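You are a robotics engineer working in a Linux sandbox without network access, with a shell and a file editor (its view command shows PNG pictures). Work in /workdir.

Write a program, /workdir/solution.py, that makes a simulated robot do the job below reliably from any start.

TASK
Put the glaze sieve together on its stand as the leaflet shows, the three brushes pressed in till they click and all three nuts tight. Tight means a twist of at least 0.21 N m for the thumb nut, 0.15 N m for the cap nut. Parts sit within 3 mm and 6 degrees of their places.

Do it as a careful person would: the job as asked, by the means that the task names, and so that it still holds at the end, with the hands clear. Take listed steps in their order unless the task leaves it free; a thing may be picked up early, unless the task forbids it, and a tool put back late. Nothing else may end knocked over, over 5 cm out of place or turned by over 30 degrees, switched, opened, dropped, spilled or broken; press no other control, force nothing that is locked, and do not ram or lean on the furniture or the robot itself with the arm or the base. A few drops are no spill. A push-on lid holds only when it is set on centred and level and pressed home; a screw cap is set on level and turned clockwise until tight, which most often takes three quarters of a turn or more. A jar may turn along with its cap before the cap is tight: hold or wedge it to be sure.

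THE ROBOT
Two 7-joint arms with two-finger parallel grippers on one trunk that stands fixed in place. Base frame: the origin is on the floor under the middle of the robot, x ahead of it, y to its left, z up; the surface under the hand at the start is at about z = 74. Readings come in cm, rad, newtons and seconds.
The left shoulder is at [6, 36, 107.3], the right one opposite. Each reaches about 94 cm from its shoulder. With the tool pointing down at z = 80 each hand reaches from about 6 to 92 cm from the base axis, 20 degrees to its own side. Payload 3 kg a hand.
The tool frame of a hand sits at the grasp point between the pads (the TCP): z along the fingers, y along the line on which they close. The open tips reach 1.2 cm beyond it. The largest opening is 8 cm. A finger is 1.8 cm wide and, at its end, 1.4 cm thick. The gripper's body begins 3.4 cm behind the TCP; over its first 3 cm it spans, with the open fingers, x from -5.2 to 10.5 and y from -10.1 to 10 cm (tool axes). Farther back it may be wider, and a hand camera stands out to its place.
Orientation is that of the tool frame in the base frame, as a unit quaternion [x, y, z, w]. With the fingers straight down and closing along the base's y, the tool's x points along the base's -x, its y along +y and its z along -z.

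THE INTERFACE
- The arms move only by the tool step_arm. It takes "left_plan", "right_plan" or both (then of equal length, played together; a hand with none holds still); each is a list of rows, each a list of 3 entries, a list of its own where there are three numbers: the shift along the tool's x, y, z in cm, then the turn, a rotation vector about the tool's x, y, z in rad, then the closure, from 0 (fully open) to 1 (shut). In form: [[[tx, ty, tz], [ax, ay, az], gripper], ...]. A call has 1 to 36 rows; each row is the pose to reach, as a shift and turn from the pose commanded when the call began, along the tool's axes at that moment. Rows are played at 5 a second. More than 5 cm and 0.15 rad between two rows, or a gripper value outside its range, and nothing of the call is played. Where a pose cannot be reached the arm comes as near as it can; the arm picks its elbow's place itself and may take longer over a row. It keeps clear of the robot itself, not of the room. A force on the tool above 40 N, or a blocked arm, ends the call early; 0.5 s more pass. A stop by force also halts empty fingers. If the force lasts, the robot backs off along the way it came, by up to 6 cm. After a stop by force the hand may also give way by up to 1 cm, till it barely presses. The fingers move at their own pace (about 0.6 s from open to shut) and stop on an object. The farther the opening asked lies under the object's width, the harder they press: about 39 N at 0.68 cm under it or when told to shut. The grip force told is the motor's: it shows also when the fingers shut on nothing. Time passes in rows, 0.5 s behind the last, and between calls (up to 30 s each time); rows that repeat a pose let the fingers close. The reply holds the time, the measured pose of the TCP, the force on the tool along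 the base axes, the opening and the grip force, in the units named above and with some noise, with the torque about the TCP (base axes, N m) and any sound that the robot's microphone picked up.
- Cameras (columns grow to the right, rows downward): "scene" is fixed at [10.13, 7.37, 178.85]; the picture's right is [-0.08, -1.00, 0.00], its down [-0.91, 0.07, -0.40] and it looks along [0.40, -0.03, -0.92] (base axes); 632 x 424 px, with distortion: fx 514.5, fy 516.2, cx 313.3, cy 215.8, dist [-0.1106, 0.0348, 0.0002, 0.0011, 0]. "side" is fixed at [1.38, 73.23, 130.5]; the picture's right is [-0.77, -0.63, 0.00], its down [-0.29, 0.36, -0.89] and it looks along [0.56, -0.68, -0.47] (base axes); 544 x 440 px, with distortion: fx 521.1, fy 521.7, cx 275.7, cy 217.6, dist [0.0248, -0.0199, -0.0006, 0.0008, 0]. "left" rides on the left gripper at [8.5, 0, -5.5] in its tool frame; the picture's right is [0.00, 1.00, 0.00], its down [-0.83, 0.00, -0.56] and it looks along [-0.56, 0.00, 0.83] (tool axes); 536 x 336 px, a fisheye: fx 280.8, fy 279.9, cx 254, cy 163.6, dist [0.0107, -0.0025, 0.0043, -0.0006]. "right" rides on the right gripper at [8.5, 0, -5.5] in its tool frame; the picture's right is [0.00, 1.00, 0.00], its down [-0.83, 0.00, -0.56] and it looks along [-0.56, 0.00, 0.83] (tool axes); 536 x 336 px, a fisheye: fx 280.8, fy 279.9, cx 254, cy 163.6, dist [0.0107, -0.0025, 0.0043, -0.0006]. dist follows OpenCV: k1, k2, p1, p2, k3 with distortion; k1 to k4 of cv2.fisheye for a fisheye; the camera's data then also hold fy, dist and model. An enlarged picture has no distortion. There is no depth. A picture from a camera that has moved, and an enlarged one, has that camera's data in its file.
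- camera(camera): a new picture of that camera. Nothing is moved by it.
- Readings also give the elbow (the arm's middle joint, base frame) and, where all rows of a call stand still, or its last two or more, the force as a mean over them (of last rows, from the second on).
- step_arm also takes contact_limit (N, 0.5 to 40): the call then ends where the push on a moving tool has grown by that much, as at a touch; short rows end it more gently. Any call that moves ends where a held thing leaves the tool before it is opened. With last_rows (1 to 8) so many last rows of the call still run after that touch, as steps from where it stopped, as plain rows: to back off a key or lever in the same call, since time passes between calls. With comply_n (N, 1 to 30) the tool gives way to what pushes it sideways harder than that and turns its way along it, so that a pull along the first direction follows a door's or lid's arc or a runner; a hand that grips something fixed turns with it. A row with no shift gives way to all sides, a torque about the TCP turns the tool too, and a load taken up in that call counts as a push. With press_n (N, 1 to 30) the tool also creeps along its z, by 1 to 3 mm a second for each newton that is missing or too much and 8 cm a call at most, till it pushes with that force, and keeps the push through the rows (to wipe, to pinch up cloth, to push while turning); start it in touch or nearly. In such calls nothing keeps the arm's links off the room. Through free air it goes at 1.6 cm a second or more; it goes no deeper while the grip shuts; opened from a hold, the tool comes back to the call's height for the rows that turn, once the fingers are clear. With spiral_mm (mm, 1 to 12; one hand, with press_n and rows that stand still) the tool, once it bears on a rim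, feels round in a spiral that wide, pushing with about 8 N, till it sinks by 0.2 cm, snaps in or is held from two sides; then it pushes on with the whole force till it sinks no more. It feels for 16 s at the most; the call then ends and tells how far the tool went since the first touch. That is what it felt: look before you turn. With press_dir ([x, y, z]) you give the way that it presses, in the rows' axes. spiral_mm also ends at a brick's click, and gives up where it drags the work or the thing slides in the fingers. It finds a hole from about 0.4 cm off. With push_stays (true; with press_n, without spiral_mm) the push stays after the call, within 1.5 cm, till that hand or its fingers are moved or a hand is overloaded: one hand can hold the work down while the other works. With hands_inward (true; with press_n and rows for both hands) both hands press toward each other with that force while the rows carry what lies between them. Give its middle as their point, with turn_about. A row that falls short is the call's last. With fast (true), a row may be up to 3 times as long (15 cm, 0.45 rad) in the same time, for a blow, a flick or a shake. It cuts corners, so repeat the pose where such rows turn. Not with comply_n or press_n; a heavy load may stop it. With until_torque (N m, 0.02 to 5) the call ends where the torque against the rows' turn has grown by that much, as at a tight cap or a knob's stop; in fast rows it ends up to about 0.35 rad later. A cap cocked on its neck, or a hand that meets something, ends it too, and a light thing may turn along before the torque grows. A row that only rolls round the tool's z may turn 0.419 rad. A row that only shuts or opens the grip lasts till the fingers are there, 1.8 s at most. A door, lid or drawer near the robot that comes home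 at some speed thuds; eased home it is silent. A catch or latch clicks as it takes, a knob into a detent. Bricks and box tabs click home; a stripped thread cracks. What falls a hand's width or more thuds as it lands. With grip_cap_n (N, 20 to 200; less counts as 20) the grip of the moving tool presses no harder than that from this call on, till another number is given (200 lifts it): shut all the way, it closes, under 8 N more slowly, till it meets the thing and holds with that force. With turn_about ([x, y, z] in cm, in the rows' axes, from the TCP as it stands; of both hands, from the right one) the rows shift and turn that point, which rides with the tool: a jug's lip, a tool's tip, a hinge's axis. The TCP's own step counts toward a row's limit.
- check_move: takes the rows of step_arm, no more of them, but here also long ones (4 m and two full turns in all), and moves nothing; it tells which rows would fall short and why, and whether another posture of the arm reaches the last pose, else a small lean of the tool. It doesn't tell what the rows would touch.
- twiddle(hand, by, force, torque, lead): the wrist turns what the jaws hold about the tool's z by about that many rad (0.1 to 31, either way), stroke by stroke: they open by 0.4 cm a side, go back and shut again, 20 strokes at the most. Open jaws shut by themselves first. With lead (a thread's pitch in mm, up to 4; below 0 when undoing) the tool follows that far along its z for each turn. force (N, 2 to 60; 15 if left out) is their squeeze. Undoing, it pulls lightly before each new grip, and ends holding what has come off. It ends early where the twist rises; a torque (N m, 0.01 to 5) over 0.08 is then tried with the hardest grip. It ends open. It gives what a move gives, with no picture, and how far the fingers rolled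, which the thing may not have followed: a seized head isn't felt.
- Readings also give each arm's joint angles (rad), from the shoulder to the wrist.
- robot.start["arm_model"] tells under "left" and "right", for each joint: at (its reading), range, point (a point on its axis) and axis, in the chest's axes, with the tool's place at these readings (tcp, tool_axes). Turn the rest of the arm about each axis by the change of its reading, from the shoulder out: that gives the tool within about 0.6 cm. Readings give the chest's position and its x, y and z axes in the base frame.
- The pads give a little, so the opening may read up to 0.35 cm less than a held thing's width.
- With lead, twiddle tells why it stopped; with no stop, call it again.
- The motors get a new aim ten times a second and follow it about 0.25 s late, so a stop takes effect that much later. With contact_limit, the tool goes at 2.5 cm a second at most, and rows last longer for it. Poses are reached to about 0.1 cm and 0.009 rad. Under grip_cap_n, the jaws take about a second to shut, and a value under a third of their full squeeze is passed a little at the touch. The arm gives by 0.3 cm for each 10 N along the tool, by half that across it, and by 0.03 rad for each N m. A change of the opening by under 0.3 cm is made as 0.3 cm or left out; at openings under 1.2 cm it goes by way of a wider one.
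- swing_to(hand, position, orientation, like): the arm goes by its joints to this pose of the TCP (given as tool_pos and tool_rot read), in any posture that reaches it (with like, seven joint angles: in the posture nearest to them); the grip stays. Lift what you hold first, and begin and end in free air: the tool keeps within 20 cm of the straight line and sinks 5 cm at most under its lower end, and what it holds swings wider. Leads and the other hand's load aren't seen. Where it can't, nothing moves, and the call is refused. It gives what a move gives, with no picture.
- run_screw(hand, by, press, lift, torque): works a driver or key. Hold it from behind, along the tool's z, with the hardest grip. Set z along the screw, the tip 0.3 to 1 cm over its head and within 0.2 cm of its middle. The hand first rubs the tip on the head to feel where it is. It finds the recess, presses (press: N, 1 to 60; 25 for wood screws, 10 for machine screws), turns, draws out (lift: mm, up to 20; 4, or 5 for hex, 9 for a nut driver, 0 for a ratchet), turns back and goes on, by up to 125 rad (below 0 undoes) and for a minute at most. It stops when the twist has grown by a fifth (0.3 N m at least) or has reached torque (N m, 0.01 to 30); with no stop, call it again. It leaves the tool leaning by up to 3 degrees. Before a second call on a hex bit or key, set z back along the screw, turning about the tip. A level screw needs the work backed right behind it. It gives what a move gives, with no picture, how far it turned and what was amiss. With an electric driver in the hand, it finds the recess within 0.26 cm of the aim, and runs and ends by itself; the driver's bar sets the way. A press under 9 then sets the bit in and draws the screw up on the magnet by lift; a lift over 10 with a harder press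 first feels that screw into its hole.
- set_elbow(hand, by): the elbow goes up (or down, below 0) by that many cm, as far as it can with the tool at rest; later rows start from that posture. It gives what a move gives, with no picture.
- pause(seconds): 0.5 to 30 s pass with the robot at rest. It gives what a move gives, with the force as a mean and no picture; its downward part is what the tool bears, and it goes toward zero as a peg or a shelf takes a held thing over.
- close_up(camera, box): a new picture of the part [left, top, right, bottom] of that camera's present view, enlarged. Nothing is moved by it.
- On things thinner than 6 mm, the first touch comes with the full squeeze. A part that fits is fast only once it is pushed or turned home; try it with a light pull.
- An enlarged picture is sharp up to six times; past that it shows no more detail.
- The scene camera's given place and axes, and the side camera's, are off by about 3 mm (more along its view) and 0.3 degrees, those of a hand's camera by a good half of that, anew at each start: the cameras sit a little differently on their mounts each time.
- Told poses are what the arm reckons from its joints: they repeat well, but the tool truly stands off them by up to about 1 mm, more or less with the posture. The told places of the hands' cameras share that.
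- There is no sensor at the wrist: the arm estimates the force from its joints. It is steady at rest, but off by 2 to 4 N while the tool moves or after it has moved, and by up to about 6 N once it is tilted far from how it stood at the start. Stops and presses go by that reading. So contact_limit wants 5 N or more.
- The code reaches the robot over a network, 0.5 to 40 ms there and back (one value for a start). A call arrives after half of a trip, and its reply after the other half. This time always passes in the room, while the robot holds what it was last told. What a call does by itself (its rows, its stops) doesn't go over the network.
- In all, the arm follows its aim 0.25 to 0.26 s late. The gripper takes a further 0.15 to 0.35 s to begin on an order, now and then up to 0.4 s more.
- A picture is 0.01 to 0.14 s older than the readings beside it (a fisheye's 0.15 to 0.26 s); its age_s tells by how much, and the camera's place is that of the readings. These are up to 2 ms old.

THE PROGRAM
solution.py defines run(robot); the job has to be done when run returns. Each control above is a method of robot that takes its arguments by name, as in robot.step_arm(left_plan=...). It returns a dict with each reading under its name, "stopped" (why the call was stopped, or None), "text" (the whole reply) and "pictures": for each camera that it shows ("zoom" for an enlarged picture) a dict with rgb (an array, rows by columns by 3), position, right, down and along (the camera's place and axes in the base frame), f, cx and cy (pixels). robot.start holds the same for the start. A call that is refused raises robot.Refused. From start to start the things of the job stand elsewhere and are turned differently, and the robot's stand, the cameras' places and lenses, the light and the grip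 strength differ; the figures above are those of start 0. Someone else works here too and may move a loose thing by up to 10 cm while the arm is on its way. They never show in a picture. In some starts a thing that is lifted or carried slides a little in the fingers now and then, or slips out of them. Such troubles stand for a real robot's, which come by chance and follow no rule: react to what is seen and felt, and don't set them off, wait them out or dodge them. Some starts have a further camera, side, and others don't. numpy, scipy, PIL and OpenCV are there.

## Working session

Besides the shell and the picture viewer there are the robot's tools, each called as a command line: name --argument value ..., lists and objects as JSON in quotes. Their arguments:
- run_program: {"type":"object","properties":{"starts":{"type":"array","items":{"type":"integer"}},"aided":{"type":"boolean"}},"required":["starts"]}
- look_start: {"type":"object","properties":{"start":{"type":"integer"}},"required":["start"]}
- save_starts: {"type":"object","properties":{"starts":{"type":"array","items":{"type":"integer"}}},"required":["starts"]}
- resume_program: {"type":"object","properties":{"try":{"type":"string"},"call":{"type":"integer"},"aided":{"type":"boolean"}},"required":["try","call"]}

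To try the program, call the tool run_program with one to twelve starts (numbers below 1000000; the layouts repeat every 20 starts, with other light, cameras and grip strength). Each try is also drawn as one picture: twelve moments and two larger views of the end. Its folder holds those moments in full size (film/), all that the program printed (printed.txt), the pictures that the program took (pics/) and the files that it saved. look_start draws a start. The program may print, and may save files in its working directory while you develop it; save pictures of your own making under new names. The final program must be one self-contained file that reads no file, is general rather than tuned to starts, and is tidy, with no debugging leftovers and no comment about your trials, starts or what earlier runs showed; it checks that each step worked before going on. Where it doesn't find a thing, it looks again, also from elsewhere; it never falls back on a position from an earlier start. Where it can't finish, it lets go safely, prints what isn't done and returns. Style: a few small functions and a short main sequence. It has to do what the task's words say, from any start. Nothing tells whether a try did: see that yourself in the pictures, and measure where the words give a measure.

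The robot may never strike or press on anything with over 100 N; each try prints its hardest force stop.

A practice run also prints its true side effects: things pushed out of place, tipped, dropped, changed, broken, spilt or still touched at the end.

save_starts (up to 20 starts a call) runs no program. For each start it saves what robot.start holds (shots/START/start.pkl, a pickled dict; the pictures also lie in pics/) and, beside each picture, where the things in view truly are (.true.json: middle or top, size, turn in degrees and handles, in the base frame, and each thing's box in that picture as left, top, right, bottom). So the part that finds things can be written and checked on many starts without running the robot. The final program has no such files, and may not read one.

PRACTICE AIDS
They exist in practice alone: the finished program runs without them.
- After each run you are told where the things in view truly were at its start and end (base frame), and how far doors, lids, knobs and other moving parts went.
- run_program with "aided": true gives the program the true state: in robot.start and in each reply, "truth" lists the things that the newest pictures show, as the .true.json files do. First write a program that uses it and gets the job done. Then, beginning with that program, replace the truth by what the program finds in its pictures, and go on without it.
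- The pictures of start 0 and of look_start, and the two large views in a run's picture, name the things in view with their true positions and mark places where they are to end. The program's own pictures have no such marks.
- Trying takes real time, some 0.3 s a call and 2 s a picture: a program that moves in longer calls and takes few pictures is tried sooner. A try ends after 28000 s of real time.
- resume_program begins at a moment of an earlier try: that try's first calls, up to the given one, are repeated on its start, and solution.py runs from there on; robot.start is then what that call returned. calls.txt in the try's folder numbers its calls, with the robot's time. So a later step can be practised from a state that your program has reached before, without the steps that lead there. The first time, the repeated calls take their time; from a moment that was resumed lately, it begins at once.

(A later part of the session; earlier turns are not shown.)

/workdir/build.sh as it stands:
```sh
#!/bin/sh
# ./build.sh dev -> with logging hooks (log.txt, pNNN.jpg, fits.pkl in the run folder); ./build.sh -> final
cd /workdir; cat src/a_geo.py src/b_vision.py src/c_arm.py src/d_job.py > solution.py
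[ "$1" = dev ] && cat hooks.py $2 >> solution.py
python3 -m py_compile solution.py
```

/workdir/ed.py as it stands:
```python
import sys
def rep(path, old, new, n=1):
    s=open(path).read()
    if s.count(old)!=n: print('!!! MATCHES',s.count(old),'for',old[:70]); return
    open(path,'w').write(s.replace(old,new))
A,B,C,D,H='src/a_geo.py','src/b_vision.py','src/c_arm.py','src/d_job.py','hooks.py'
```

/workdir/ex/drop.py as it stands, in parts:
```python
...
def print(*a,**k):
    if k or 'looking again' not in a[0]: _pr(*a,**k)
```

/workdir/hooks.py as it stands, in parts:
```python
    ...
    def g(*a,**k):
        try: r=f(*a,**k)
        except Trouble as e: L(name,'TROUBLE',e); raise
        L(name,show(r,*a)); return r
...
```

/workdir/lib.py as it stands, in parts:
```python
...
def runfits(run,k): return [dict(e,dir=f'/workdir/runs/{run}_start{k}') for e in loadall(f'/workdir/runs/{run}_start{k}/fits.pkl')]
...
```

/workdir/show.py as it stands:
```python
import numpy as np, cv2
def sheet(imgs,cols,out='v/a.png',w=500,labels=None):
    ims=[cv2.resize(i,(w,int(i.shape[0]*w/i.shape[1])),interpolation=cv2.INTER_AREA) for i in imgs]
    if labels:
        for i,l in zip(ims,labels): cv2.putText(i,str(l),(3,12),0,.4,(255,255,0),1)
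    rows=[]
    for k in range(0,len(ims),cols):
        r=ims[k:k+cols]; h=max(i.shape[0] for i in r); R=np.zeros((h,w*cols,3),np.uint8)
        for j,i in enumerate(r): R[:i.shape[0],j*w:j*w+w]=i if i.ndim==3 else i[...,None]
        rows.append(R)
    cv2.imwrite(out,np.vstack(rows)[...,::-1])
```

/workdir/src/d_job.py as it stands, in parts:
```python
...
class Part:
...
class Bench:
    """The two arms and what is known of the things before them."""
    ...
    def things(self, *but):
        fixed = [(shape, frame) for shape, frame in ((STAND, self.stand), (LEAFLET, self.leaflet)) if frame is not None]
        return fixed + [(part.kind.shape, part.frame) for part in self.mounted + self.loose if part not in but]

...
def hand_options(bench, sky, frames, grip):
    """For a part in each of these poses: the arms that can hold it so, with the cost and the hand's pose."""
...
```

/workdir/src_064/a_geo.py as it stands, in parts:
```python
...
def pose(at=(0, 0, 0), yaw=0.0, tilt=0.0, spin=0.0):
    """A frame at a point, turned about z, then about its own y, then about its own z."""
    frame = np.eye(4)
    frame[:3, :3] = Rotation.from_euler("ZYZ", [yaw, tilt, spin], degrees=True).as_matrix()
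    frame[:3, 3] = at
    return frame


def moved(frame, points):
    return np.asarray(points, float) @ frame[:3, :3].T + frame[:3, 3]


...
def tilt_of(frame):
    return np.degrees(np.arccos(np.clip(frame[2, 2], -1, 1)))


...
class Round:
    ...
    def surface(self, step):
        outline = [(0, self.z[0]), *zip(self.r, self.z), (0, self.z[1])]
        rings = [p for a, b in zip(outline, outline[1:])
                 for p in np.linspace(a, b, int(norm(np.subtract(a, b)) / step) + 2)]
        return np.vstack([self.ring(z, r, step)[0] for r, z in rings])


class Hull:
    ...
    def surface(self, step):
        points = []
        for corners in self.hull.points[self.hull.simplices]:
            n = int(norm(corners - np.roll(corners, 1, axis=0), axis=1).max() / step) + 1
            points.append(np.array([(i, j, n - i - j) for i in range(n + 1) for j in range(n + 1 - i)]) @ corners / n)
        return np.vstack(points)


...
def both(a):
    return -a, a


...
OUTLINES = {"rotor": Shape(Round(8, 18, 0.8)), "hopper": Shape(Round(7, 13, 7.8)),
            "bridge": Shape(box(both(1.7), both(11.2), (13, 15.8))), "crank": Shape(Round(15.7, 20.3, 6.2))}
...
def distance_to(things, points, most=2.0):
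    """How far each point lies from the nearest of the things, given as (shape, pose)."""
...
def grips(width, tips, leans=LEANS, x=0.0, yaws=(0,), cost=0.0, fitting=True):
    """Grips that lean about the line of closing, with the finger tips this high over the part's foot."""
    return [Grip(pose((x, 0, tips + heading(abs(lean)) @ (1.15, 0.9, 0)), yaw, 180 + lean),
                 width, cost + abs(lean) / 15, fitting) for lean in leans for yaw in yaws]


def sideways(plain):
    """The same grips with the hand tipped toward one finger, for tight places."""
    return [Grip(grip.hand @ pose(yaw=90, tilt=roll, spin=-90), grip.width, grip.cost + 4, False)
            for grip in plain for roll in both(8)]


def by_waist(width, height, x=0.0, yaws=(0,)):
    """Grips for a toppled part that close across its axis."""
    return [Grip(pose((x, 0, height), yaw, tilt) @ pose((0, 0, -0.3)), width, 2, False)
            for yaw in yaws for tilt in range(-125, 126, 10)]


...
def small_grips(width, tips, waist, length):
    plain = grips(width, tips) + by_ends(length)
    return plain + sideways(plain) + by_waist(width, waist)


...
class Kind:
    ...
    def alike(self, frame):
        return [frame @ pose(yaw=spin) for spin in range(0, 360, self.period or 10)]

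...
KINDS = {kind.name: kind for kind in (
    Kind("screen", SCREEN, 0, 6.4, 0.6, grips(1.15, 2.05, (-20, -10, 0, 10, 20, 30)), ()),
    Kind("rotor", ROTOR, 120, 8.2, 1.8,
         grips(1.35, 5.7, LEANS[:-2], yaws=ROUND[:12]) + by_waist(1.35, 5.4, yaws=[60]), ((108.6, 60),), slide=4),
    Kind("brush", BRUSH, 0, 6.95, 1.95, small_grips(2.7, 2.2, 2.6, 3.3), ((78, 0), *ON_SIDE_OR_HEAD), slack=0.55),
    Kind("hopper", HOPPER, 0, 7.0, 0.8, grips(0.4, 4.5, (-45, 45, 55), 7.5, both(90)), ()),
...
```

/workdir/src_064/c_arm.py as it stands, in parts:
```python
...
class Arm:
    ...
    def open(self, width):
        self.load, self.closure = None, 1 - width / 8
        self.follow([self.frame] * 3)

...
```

```bash
cd /workdir && W=210 ./lg 065 1427 "" 70 | sed -n 8,70p
```

```text
 48 11 fit find_fixture p006 LEAFLET 0.53 [66.69 14.45 74. ] y0.1 t0.0 d [0.45 0.13 0. ] 
 50 22 fit calibrate p007 pads 0.64 [ 34.95 54.88 110.36] y-0.1 t179.8 d [-0.06 -0.15 0.31] 
 52 25 fit calibrate p008 pads 0.69 [ 34.82 -55.17 110.03] y0.0 t179.9 d [-0.16 -0.17 0.04] 
 58 33 fit measure_stand p009 STAND 0.70 [50.68 12.26 74. ] y-1.0 t0.0 d [0.45 0.34 0. ] 
 187 39 get_ready ok
 187 39 === MOUNT screen call 62
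 211 39 in_reach plan_to_open_spot 2 cap nut 8.3 left [ 65. 23. 76. -10. 8. 0.] [ 35. 6. 76. -120. 8. 0.]
 220 81 recognise p042 cap nut r2 0.72 [65.05 22.58 74. ] y0.0 t0.0
 220 81 look_at ok 0.06
 223 86 pick_up ok
 236 101 step_arm 79 left {'cl': 7} [34.61, 6.0, 75.75] F [0.0, 0.0, 1.6] w 2.52 ["row 9 (left hand): CONTACT
 240 105 recognise p043 cap nut r2 0.71 [34.77 5.9 74. ] y0.0 t0.0
 240 105 look_at ok 0.20
 240 105 stand_down ok
 245 105 in_reach plan_to_open_spot 150 thumb nut 3.4 left [ 60. 5. 76. -10. 0. 10.] [ 40. 20. 76. -200. 0. 10.]
 254 121 recognise p044 thumb nut r2 0.68 [60.47 5.15 74. ] y0.0 t0.0
 254 121 look_at ok 0.01
 258 130 pick_up TROUBLE the fingers missed the thumb nut
 263 143 free_hands ok
 377 143 in_reach plan_to_open_spot 0 None
 388 143 in_reach plan_to_seat 150 screen 1.5 left [ 39. 38. 77. -40. 0. 0.] [ 51. 12. 84. -61. 0. 0.]
 396 194 recognise p076 screen r2 0.72 [38.68 37.65 74. ] y0.0 t0.0
 396 194 look_at ok 0.22
 399 200 pick_up ok
 412 211 fit find_load p077 SCREEN 0.77 [50.74 12.23 82.73] y-21.0 t0.3 d [0.03 0.02 0.03] 
 413 211 fit find_seat p077 STAND 0.64 [50.71 12.29 73.99] y-1.1 t0.0 d [ 0.03 0.03 -0.01] 
 413 211 aim goal [ 50.69 12.31 83.51 -60.92 -0.23 0.09] held [-0.03 0.02 3.11]
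 417 214 fit find_load p078 SCREEN 0.78 [50.67 12.26 81.74] y-21.0 t0.4 d [-0.01 -0.02 0.04] 
 417 214 fit find_seat p078 STAND 0.64 [50.7 12.28 73.98] y-1.1 t0.0 d [ 0.01 0.02 -0.02] 
 417 214 aim goal [ 50.68 12.32 83.47 -60.93 -0.26 0.05] held [-0.05 0.01 3.07]
 421 218 step_arm 158 left {'cl': 10} [50.72, 12.33, 83.53] F [-1.3, 1.7, 9.4] w 1.12 []
 422 219 set_in ok
 426 223 fit is_seated p079 SCREEN 0.79 [50.75 12.35 80.43] y-21.0 t0.3 d [0.05 0.07 0.03] 
 426 223 fit is_seated p079 SCREEN 0.79 [50.75 12.35 80.43] y-21.0 t0.3 d [ 0.05 0.07 -0.08] 
 426 223 leave_seated ok
 426 223 === MOUNT rotor call 163
 431 223 in_reach plan_to_open_spot 0 None
 445 238 in_reach plan_to_seat 150 rotor 0.9 right [ 43. -11. 81. 95. 0. -0.] [51. 12. 89. 69. 0. 0.]
 447 242 elbow right [35.01, -54.97, 109.97] [-0.4 -0.67 -0.16]
 455 251 recognise p080 rotor r2 0.68 [ 42.99 -10.97 74. ] y85.1 t0.0
 455 251 look_at ok 0.10
 459 258 pick_up ok
 473 267 fit find_load p081 ROTOR 0.69 [50.65 12.37 87.99] y62.4 t0.2 d [-0.01 0.01 -0.05] 
 473 267 fit find_seat p081 SCREEN 0.75 [50.73 12.34 80.44] y-21.0 t0.0 d [0.04 0.06 0.04] 
 473 267 aim goal [50.76 12.32 89.1 65.89 0.12 0.19] held [-0.03 0.02 6.9 ]
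 478 270 fit find_load p082 ROTOR 0.70 [50.76 12.34 84.65] y59.4 t0.3 d [ 0.04 -0. -0.04] 
 478 270 fit find_seat p082 SCREEN 0.79 [50.75 12.34 80.46] y-21.0 t0.0 d [0.05 0.06 0.06] 
 478 270 aim goal [50.77 12.33 89.14 65.56 0.37 0.39] held [-0.05 -0.02 6.94]
 483 275 step_arm 188 right {'cl': 10} [50.82, 12.35, 89.09] F [0.4, -0.9, 3.6] w 1.33 []
 484 276 set_in ok
 488 281 fit is_seated p083 ROTOR 0.74 [50.76 12.31 82.19] y58.9 t0.3 d [ 0.01 -0.03 -0.01] 
 489 281 fit is_seated p083 ROTOR 0.74 [50.76 12.31 82.17] y58.9 t0.3 d [ 0.01 -0.03 0.03] 
 489 281 leave_seated ok
 489 281 === MOUNT brush 1 call 193
 491 281 in_reach plan_to_open_spot 0 None
 502 296 elbow right [35.07, -55.06, 109.92] [-0.38 -0.67 -0.17]
 502 296 in_reach plan_to_seat 48 brush 3.3 left [ 42. 2. 77. -120. 0. 10.] [52. 15. 84. 59. 0. 10.]
 511 311 recognise p084 brush r2 0.77 [42.18 2.15 74. ] y0.0 t0.0
 511 311 look_at ok 0.01
 516 319 pick_up ok
 529 333 fit find_load p085 BRUSH 0.71 [52.5 15.02 84.49] y179.1 t0.6 d [ 0.05 -0.04 -0.07] 
 530 333 fit find_seat p085 ROTOR 0.59 [50.75 12.26 82.2 ] y59.1 t0.0 d [ 0. -0.08 0. ] 
 530 333 aim goal [52.49 15.16 84.48 58.82 0.26 9.93] held [-0.52 -0.02 3.5 ]
```

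```bash
cd /workdir && W=230 ./lg 065 1403 "" 3000 | grep -B6 -A3 "TROUBLE" | head -40
```

```text
1177 1152 look_at ok 0.11
1180 1158 pick_up ok
1181 1159 elbow right [31.79, -0.23, 77.44] [-1.72 -0.48 2.65]
1185 1164 step_arm 565 right {} [43.05, -2.93, 93.09] F [-0.1, -0.9, 0.4] w 2.52 ['right hand out of reach: row 15 (row 15: joint 6, 7 at its end ; short by 1.2 cm and 0.035 rad)']
1186 1165 step_arm 566 right {} [44.11, -3.28, 93.1] F [-0.4, -1.5, -1.0] w 2.52 ['right hand out of reach: row 1 (row 1: joint 3, 6, 7 at its end ; short by 1.2 cm and 0.035 rad)']
1187 1165 step_arm 567 right {} [44.07, -3.27, 93.11] F [-0.7, -1.2, -0.6] w 2.52 ['right hand out of reach: row 1 (row 1: joint 3, 6, 7 at its end ; short by 2.4 cm and 0.087 rad)']
1187 1165 set_in TROUBLE the right hand was held up on its way
1187 1166 step_arm 568 right {} [44.04, -3.39, 93.71] F [-1.1, -1.4, -0.8] w 2.52 ['right hand out of reach: row 1 (row 1: joint 3, 6, 7 at its end ; short by 0.8 cm and 0.0 rad)']
1192 1171 elbow right [31.86, -0.09, 79.01] [-1.61 -0.46 2.49]
1197 1177 step_arm 572 right {'cl': 7} [31.77, -0.16, 75.76] F [-2.1, -1.0, 0.4] w 2.52 ["row 20 (right hand): CONTACT
```

```bash
cd /workdir && sed -n 86,108p runs/065_start1427/calls.txt | cut -c1-220; ls runs/065_start1427 | head -20; W=210 ./lg 065 1427 "" 3000 | grep -i "thumb" | head -30; OMP_NUM_THREADS=1 python - <<'E'
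import sys; sys.path.insert(0,'/workdir')
from lib import *
E=runfits('065','1427')
for e in E:
    if e['shape']=='NUT' and e['share']>.55: print(e['n'],e['who'],round(e['share'],2),e['out'][:3,3],round(tilt_of(e['out'])))
E
```

```text
86 110.4 s step_arm
87 115.4 s step_arm
88 116.1 s step_arm
89 120.7 s step_arm
90 121.7 s pause
91 121.8 s close_up
92 123.9 s step_arm
93 125.3 s step_arm
94 126.0 s step_arm
95 126.8 s step_arm
96 127.5 s step_arm
97 128.3 s step_arm
98 129.0 s step_arm
99 130.8 s step_arm
100 132.3 s step_arm
101 135.7 s step_arm
102 136.5 s step_arm
103 143.1 s step_arm
104 143.1 s camera
105 143.5 s close_up
106 149.4 s close_up
107 150.6 s close_up
108 151.8 s close_up
calls.txt
film
film.png
fits.pkl
joints.pkl
log.txt
p001.jpg
p002.jpg
p003.jpg
p004.jpg
p005.jpg
p006.jpg
p007.jpg
p008.jpg
p009.jpg
p010.jpg
p011.jpg
p012.jpg
p013.jpg
p014.jpg
 245 105 in_reach plan_to_open_spot 150 thumb nut 3.4 left [ 60. 5. 76. -10. 0. 10.] [ 40. 20. 76. -200. 0. 10.]
 254 121 recognise p044 thumb nut r2 0.68 [60.47 5.15 74. ] y0.0 t0.0
 258 130 pick_up TROUBLE the fingers missed the thumb nut
 970 831 === MOUNT left thumb nut call 526
 977 841 in_reach plan_to_seat 68 thumb nut 4.1 left [62. -2. 76. 0. 0. 10.] [ 51. 22. 91. -61. 0. 10.]
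 985 856 recognise p151 thumb nut r2 0.68 [61.45 -2.13 74. ] y0.0 t0.0
1013 884 === MOUNT tightening the left thumb nut call 559
1155 1064 === MOUNT right thumb nut call 583
31 readings_of 0.75 [61.53 -2.04 74.  ] 0
32 readings_of 0.73 [60.48  5.16 74.  ] 0
44 readings_of 0.66 [60.47  5.15 74.  ] 0
65 readings_of 0.75 [61.53 -2.05 74.  ] 0
67 readings_of 0.74 [57.94  6.86 74.  ] 0
104 readings_of 0.75 [61.53 -2.04 74.  ] 0
105 readings_of 0.76 [57.94  6.87 74.  ] 0
130 readings_of 0.76 [61.53 -2.04 74.  ] 0
132 readings_of 0.78 [57.94  6.87 74.  ] 0
151 readings_of 0.63 [61.45 -2.13 74.  ] 0
152 find_load 0.76 [50.83 21.9  91.11] 2
153 find_load 0.75 [50.94 22.01 90.25] 0
154 is_seated 0.7 [50.86 21.95 88.89] 2
154 is_seated 0.71 [50.93 21.91 88.8 ] 1
155 find_nut 0.7 [50.93 21.89 88.85] 0
155 find_nut 0.66 [50.94 21.94 88.89] 0
156 find_nut 0.57 [50.8  21.96 88.62] 0
156 find_nut 0.58 [50.8  21.96 88.62] 0
157 find_nut 0.64 [50.78 21.98 88.28] 0
157 find_nut 0.64 [50.76 21.98 88.27] 0
158 find_nut 0.66 [50.85 21.87 88.14] 0
158 find_nut 0.66 [50.84 21.85 88.13] 0
161 readings_of 0.8 [57.94  6.87 74.  ] 0
168 readings_of 0.79 [57.94  6.87 74.  ] 0
176 readings_of 0.79 [57.94  6.87 74.  ] 0
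181 readings_of 0.7 [58.09  6.7  74.  ] 0
185 readings_of 0.65 [58.06  6.95 74.  ] 0
211 readings_of 0.58 [ 21.66 -15.13  75.48] 90
214 readings_of 0.79 [57.94  6.87 74.  ] 0
222 readings_of 0.79 [57.94  6.87 74.  ] 0
228 readings_of 0.69 [58.08  6.72 74.  ] 0
232 readings_of 0.67 [58.08  6.92 74.  ] 0
233 readings_of 0.66 [58.07  6.93 74.  ] 0
233 readings_of 0.74 [54.73  9.49 75.48] 90
257 readings_of 0.57 [ 21.36 -14.72  75.48] 90
261 readings_of 0.79 [57.94  6.87 74.  ] 0
```

View /workdir/runs/065_start1427/film.png

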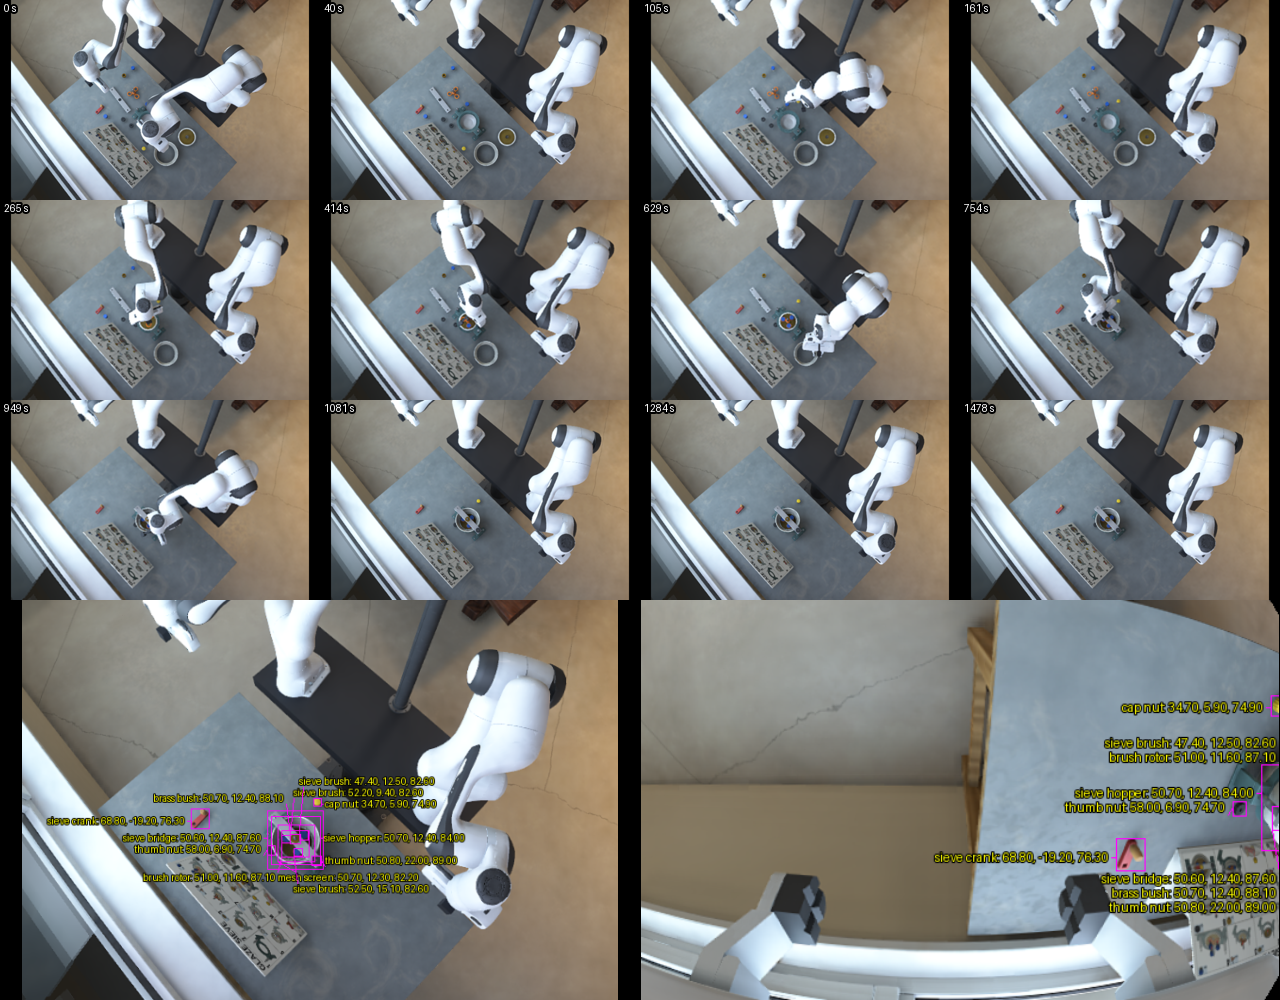

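```bash
cd /workdir && cat > t_map.py <<'E'
import sys,time
from multiprocessing import Pool
for f in ('a_geo','b_vision','c_arm','d_job'): exec(open(f'/workdir/src/{f}.py').read())
def mk(stand,leaf):
    b=Bench.__new__(Bench); b.arms=[]
    for side in('left','right'):
        a=Arm.__new__(Arm); a.side=side; a.sign=1 if side=='left' else -1; a.shoulder=np.array([6,36*a.sign,107.3]); a.home=pose((35,55*a.sign,110),0,180)
        a.readings={side+'_tool_pos':a.home[:3,3],side+'_tool_rot':[0,1,0,0],side+'_width':8}; a.load=None; b.arms.append(a)
    b.stand,b.leaflet=stand,leaf; b.loose,b.mounted,b.spots,b.tried=[],[],[],[]
    return b
b=mk(pose((50.68,12.26,74),-1),pose((66.69+.45,14.45+.34,74),0))
name=sys.argv[1]; K=KINDS[name]; grown=int(sys.argv[2])
sky=b.sky(more=[(OUTLINES[n],b.stand) for n in ('rotor','hopper','bridge')[:3*grown]])
g0=K.grips; w=g0[0].width; h=K.shape.high[2]
high=grips(w,h-.7); high=high+sideways(high)
class Shut(Grip):
    opening=0.0
drag=[Shut(g.hand,0,0,False) for g in grips(0,h)]; drag+=[Shut(g.hand,0,0,False) for g in sideways(drag)]
def cell(xy):
    F=b.stand@pose((*xy,0)); P=Part(K,F)
    col=moved(F,K.shape.surface()); 
    if min(distance_to(b.things(),col*(1,1,0)+(0,0,74+z)).min() for z in (.3,3,6.3))<-0.02: return '#'
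    for c,G in (('.',g0),('h',high),('d',drag)):
        if any(True for g in G for _ in hand_options(b,sky,K.alike(F),g)): return c
    return 'X'
xs=np.arange(16,-13,-1); ys=np.arange(17,-18,-1)
with Pool() as P: R=P.map(cell,list(product(xs,ys)))
for i,x in enumerate(xs): print('%3d'%x,' '.join(R[i*len(ys):(i+1)*len(ys)]))
E
export OMP_NUM_THREADS=1; time python t_map.py "thumb nut" 0;  python t_map.py "thumb nut" 1
```

```text
 16 # # # # # # # # # # # # # # # # # # # # # # # # # # # # # # # # # # #
 15 # # # # # d d d d d d d d d d d d d d d d d h h h h h h h . h . . . .
 14 . . . . . . . . . . . . . d h . . . . . h h . . . . . . . . . . . . .
 13 . . . . . . . . . . . . . . . . . . . . . . . . . . . . . . . . . . .
 12 . . . . . . . . . . . . . . . . . . . . . . . . . . . . . . . . . . .
 11 . . . . . . . . . . . . . . . . . . . . . . . . . . . . . . . . . . .
 10 . . . . . . . . . . . . . . . . . . . . . . . . . . . . . . . . . . .
  9 . . . . . . . . . . . . . . . . X # . . . . . . . . . . . . . . . . .
  8 . . . . . . . . . . . . . # # # # # # # # # . . . . . . . . . . . . .
  7 . . . . . . . . . . . X # # # # # # # # # # # . . . . . . . . . . . .
  6 . . . . # # # # # # X # # # # # # # # # # # # # X # # # # # # . . . .
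  5 . . . . # # # # # # # # # # # # # # # # # # # # # # # # # # # . . . .
  4 . . . . # # # # # # # # # # # # # # # # # # # # # # # # # # # . . . .
  3 . . . . # # # # # # # # # # # # # # # # # # # # # # # # # # # . . . .
  2 . . . . # # # # # # # # # # # # # # # # # # # # # # # # # # # . . . .
  1 . . . . # # # # # # # # # # # # # # # # # # # # # # # # # # # . . . .
  0 . . . . # # # # # # # # # # # # # # # # # # # # # # # # # # # . . . .
 -1 . . . . # # # # # # # # # # # # # # # # # # # # # # # # # # # . . . .
 -2 . . . . # # # # # # # # # # # # # # # # # # # # # # # # # # # . . . .
 -3 . . . . # # # # # # # # # # # # # # # # # # # # # # # # # # # . . . .
 -4 . . . . # # # # # # # # # # # # # # # # # # # # # # # # # # # . . . .
 -5 . . . . # # # # # # # # # # # # # # # # # # # # # # # # # # # . . . .
 -6 . . . . # # # # # # X # # # # # # # # # # # # # X # # # # # # . . . .
 -7 . . . . . . . . . . . . # # # # # # # # # # # X . . . . . . . . . . .
 -8 . . . . . . . . . . . . . # # # # # # # # # . . . . . . . . . . . . .
 -9 . . . . . . . . . . . . . . . . . # X . . . . . . . . . . . . . . . .
-10 . . . . . . . . . . . . . . . . . . . . . . . . . . . . . . . . . . .
-11 . . . . . . . . . . . . . . . . . . . . . . . . . . . . . . . . . . .
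-12 . . . . . . . . . . . . . . . . . . . . . . . . . . . . . . . . . . .
 16 # # # # # # # # # # # # # # # # # # # # # # # # # # # # # # # # # # #
 15 # # # # # d d d d X X X X X X X X X X X X X X d d d d d d . d . h . .
 14 . . . . . . . . . d d X X X X X X X X X X X X d . . . . . . . . . . .
 13 . . . . . . . . . . . d X X X X X X X X X X X h . . . . . . . . . . .
 12 . . . . . . . . . . . d X X X X X X X X X X d h . . . . . . . . . . .
 11 . . . . . . . . . . . X X X X X X X X X X X d d . . . . . . . . . . .
 10 . . . . . . . . . . . X X X X X X X X X X X X d . . . . . . . . . . .
  9 . . . . . . . . . . d X X X X X X # X X X X X X . . . . . . . . . . .
  8 . . . . . . . . . h X X X # # # # # # # # # X X X h . . . . . . . . .
  7 . . . . . . . . . d X X # # # # # # # # # # # X X h . . . . . . . . .
  6 . . . . # # # # # # X # # # # # # # # # # # # # X # # # # # # . . . .
  5 . . . . # # # # # # # # # # # # # # # # # # # # # # # # # # # . . . .
  4 . . . . # # # # # # # # # # # # # # # # # # # # # # # # # # # . . . .
  3 . . . . # # # # # # # # # # # # # # # # # # # # # # # # # # # . . . .
  2 . . . . # # # # # # # # # # # # # # # # # # # # # # # # # # # . . . .
  1 . . . . # # # # # # # # # # # # # # # # # # # # # # # # # # # . . . .
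  0 . . . . # # # # # # # # # # # # # # # # # # # # # # # # # # # . . . .
 -1 . . . . # # # # # # # # # # # # # # # # # # # # # # # # # # # . . . .
 -2 . . . . # # # # # # # # # # # # # # # # # # # # # # # # # # # . . . .
 -3 . . . . # # # # # # # # # # # # # # # # # # # # # # # # # # # . . . .
 -4 . . . . # # # # # # # # # # # # # # # # # # # # # # # # # # # . . . .
 -5 . . . . # # # # # # # # # # # # # # # # # # # # # # # # # # # . . . .
 -6 . . . . # # # # # # X # # # # # # # # # # # # # X # # # # # # . . . .
 -7 . . . . . . . . . . . X # # # # # # # # # # # X . . . . . . . . . . .
 -8 . . . . . . . . . . . . X # # # # # # # # # . . . . . . . . . . . . .
 -9 . . . . . . . . . . . . . . . X X # X X . . . . . . . . . . . . . . .
-10 . . . . . . . . . . . . . . . . . . . . . . . . . . . . . . . . . . .
-11 . . . . . . . . . . . . . . . . . . . . . . . . . . . . . . . . . . .
-12 . . . . . . . . . . . . . . . . . . . . . . . . . . . . . . . . . . .
real	0m8.999s
user	0m16.799s
sys	0m0.083s
```

```bash
cd /workdir && sed -i 's/^high=.*/high=[g for x in both(.55) for g in grips(w,g0[4].hand[2,3]-1.15,x=x)]; high+=sideways(high)/' t_map.py && sed -i 's/^xs=.*/xs=np.arange(15.5,3,-.5); ys=np.arange(5,-13,-.5)/; s/<-0.02: return/<-0.6: return/' t_map.py && export OMP_NUM_THREADS=1; time python t_map.py "thumb nut" 0;  python t_map.py "cap nut" 0 | tail -16
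```

```text
 15 X X X X X X X X X X X X X X X X X X d d d d d d d d d d d d d d d d d h
 15 h d d d d d d d d d d d d d d d d d d h h h h h h h h h h h h h h h . h
 14 . d d d d d h h h h h h h h h h d d . . . . . . . . . . . . . . . . . .
 14 . h h h h h . . . . . . . . . h h h h h . . . . . . . . . . . . . . . .
 13 h . . . . . . . . . . . . . . . . . . . h . . . . . . . . . . . . . . .
 13 . . . . . . . . . . . . . . . . . . . . . . . . . . . . . . . . . . . .
 12 . . . . . . . . . . . . . . . . . . . . . . . . . . . . . . . . . . . .
 12 . . . . . . . . . . . . . . . . . . . . . . . . . . . . . . . . . . . .
 11 . . . . . . . . . . . . . . . . . . . . . . . . . . . . . . . . . . . .
 11 . . . . . . . . . . . . . . . . . . . . . . . . . . . . . . . . . . . .
 10 . . . . . . . . . . . . . . . . . . . . . . . . . . . . . . . . . . . .
 10 . . . . . . . . . . . . . . . . . . . . . . . . . . . . . . . . . . . .
  9 . . . . . . . . . . . . . . . . . . . . . . . . . . . . . . . . . . . .
  9 . . . . . . . . h . h . . . . . . . . . . . . . . . . . . . . . . . . .
  8 . . . . h h h h h h h h h h h h h . . . . . . . . . . . . . . . . . . .
  8 . . h h h # # # # # # # # # # # h h h . . . . . . . . . . . . . . . . .
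  7 h h h # # # # # # # # # # # # # # # X h h . . . . . . . . . . . . . . .
  7 h # # # # # # # # # # # # # # # # # # # h h . . . . . . . . . . . . . .
  6 # # # # # # # # # # # # # # # # # # # # # X h h . . . . . . . . . . . .
  6 # # # # # # # # # # # # # # # # # # # # # # X h h . . . . . . . . . . .
  5 # # # # # # # # # # # # # # # # # # # # # # # X X h h h h . . . . . . .
  5 # # # # # # # # # # # # # # # # # # # # # # # # X X X h h h . . . . . .
  4 # # # # # # # # # # # # # # # # # # # # # # # # # X X X d h h h . . . .
  4 # # # # # # # # # # # # # # # # # # # # # # # # # X X X X X X d . . . .
  3 # # # # # # # # # # # # # # # # # # # # # # # # # # X X X X X X h . . .
 11 . . . . . . . . . . . . . . . . . . . . . . . . . . . . . . . . . . . .
 10 . . . . . . . . . . . . . . . . . . . . . . . . . . . . . . . . . . . .
 10 . . . . . . . . . . . . . . . . . . . . . . . . . . . . . . . . . . . .
  9 . . . . . . . . . . . . . . . . . . . . . . . . . . . . . . . . . . . .
  9 . . . . . . . . h h h h . . . . . . . . . . . . . . . . . . . . . . . .
  8 . . . . h h h h X X X h h h h h h . . . . . . . . . . . . . . . . . . .
  8 . . h h X X # # # # # # # # # X h h h . . . . . . . . . . . . . . . . .
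  7 h h h X # # # # # # X # # # # # # X X h h . . . . . . . . . . . . . . .
  7 X X # # # # # # # # # # # # # # # # # X h h h . . . . . . . . . . . . .
  6 # # # # # # # # # # # # # # # # # # # # # X h h . . . . . . . . . . . .
  6 # # # # # # # # # # # # # # # # # # # # # # X h h . . . . . . . . . . .
  5 # # # # # # # # # # # # # # # # # # # # # # # X X h h . . . . . . . . .
  5 # # # # # # # # # # # # # # # # # # # # # # # # X X X h h . . . . . . .
  4 # # # # # # # # # # # # # # # # # # # # # # # # X X X X d h h h . . . .
  4 # # # # # # # # # # # # # # # # # # # # # # # # # X X X X X X d h . . .
  3 # # # # # # # # # # # # # # # # # # # # # # # # # X X X X X X X h . . .
real	0m36.706s
user	1m10.194s
sys	0m0.103s
```

```bash
cd /workdir && cat > e1.py <<'E'
from ed import *
rep(A,'''def by_waist(''','''def off_centre(width, tips):
    """Grips with the edge of the pads, for a part that stands right against something."""
    return [grip for x in both(0.55) for grip in grips(width, tips, (-20, -10, 0, 10, 20, 35), x, cost=6, fitting=False)]


def by_waist(''',1)
rep(A,"return plain + sideways(plain) + by_waist(width, waist)","return plain + sideways(plain) + off_centre(width, tips) + by_waist(width, waist)",1)
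E
PYTHONPATH=. python e1.py && ./build.sh dev
```

```text
(no output)
```

resume_program --try "065_start1427" --call 103

```text
start 1427: the program ran to its end; ended at 1814 s after 763 calls; force stops 0; side effects: none; picture: runs/066_start1427/film.png
truly, at the start (base frame, cm): mesh screen middle [38.6, 37.7, 75.8], turned 13.0 degrees; brush rotor middle [43.6, -11.4, 78.9], turned -125.0 degrees; sieve hopper middle [56.8, 35.4, 77.0], turned -95.0 degrees; sieve bridge middle [53.6, -14.3, 74.6], turned -96.0 degrees; brass bush middle [39.2, -25.9, 75.1], turned -158.0 degrees; sieve crank middle [68.8, -19.2, 76.3], turned -177.0 degrees; sieve brush middle [30.6, -25.4, 75.7], turned 155.0 degrees; sieve brush middle [42.1, 2.2, 75.7], turned 151.0 degrees; sieve brush middle [69.0, -11.9, 75.7], turned -54.0 degrees; thumb nut middle [61.5, -2.0, 74.7], turned 43.0 degrees; thumb nut middle [60.5, 5.2, 74.7], turned 128.0 degrees; cap nut middle [65.1, 22.6, 74.9], turned -103.0 degrees; leaflet middle [78.1, 14.9, 87.3], turned -90.0 degrees; catch bowl middle [50.7, 12.3, 76.3], turned -1.0 degrees
truly, at the end (base frame, cm): mesh screen middle [50.6, 12.3, 82.2], turned 32.0 degrees; brush rotor middle [51.4, 12.2, 87.1], turned -94.0 degrees; sieve hopper middle [50.7, 12.3, 84.0], turned -73.0 degrees; sieve bridge middle [50.6, 12.3, 87.6], turned -91.0 degrees; brass bush middle [50.6, 12.3, 88.1], turned -136.0 degrees; sieve crank middle [50.6, 9.8, 91.9], turned -89.0 degrees; sieve brush middle [53.9, 12.0, 82.6], turned 85.0 degrees; sieve brush middle [49.1, 15.2, 82.6], turned 33.0 degrees; sieve brush middle [48.7, 9.5, 82.6], turned -6.0 degrees; thumb nut middle [50.5, 2.6, 89.0], turned -26.0 degrees;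 thumb nut middle [50.8, 22.0, 89.0], turned -68.0 degrees; cap nut middle [50.6, 12.3, 91.7], turned 40.0 degrees
Mishap: the screen slipped out of the fingers.
Mishap: the brush slipped out of the fingers.
Mishap: the bridge slipped out of the fingers.
The sieve is together.
real 1660 s
```

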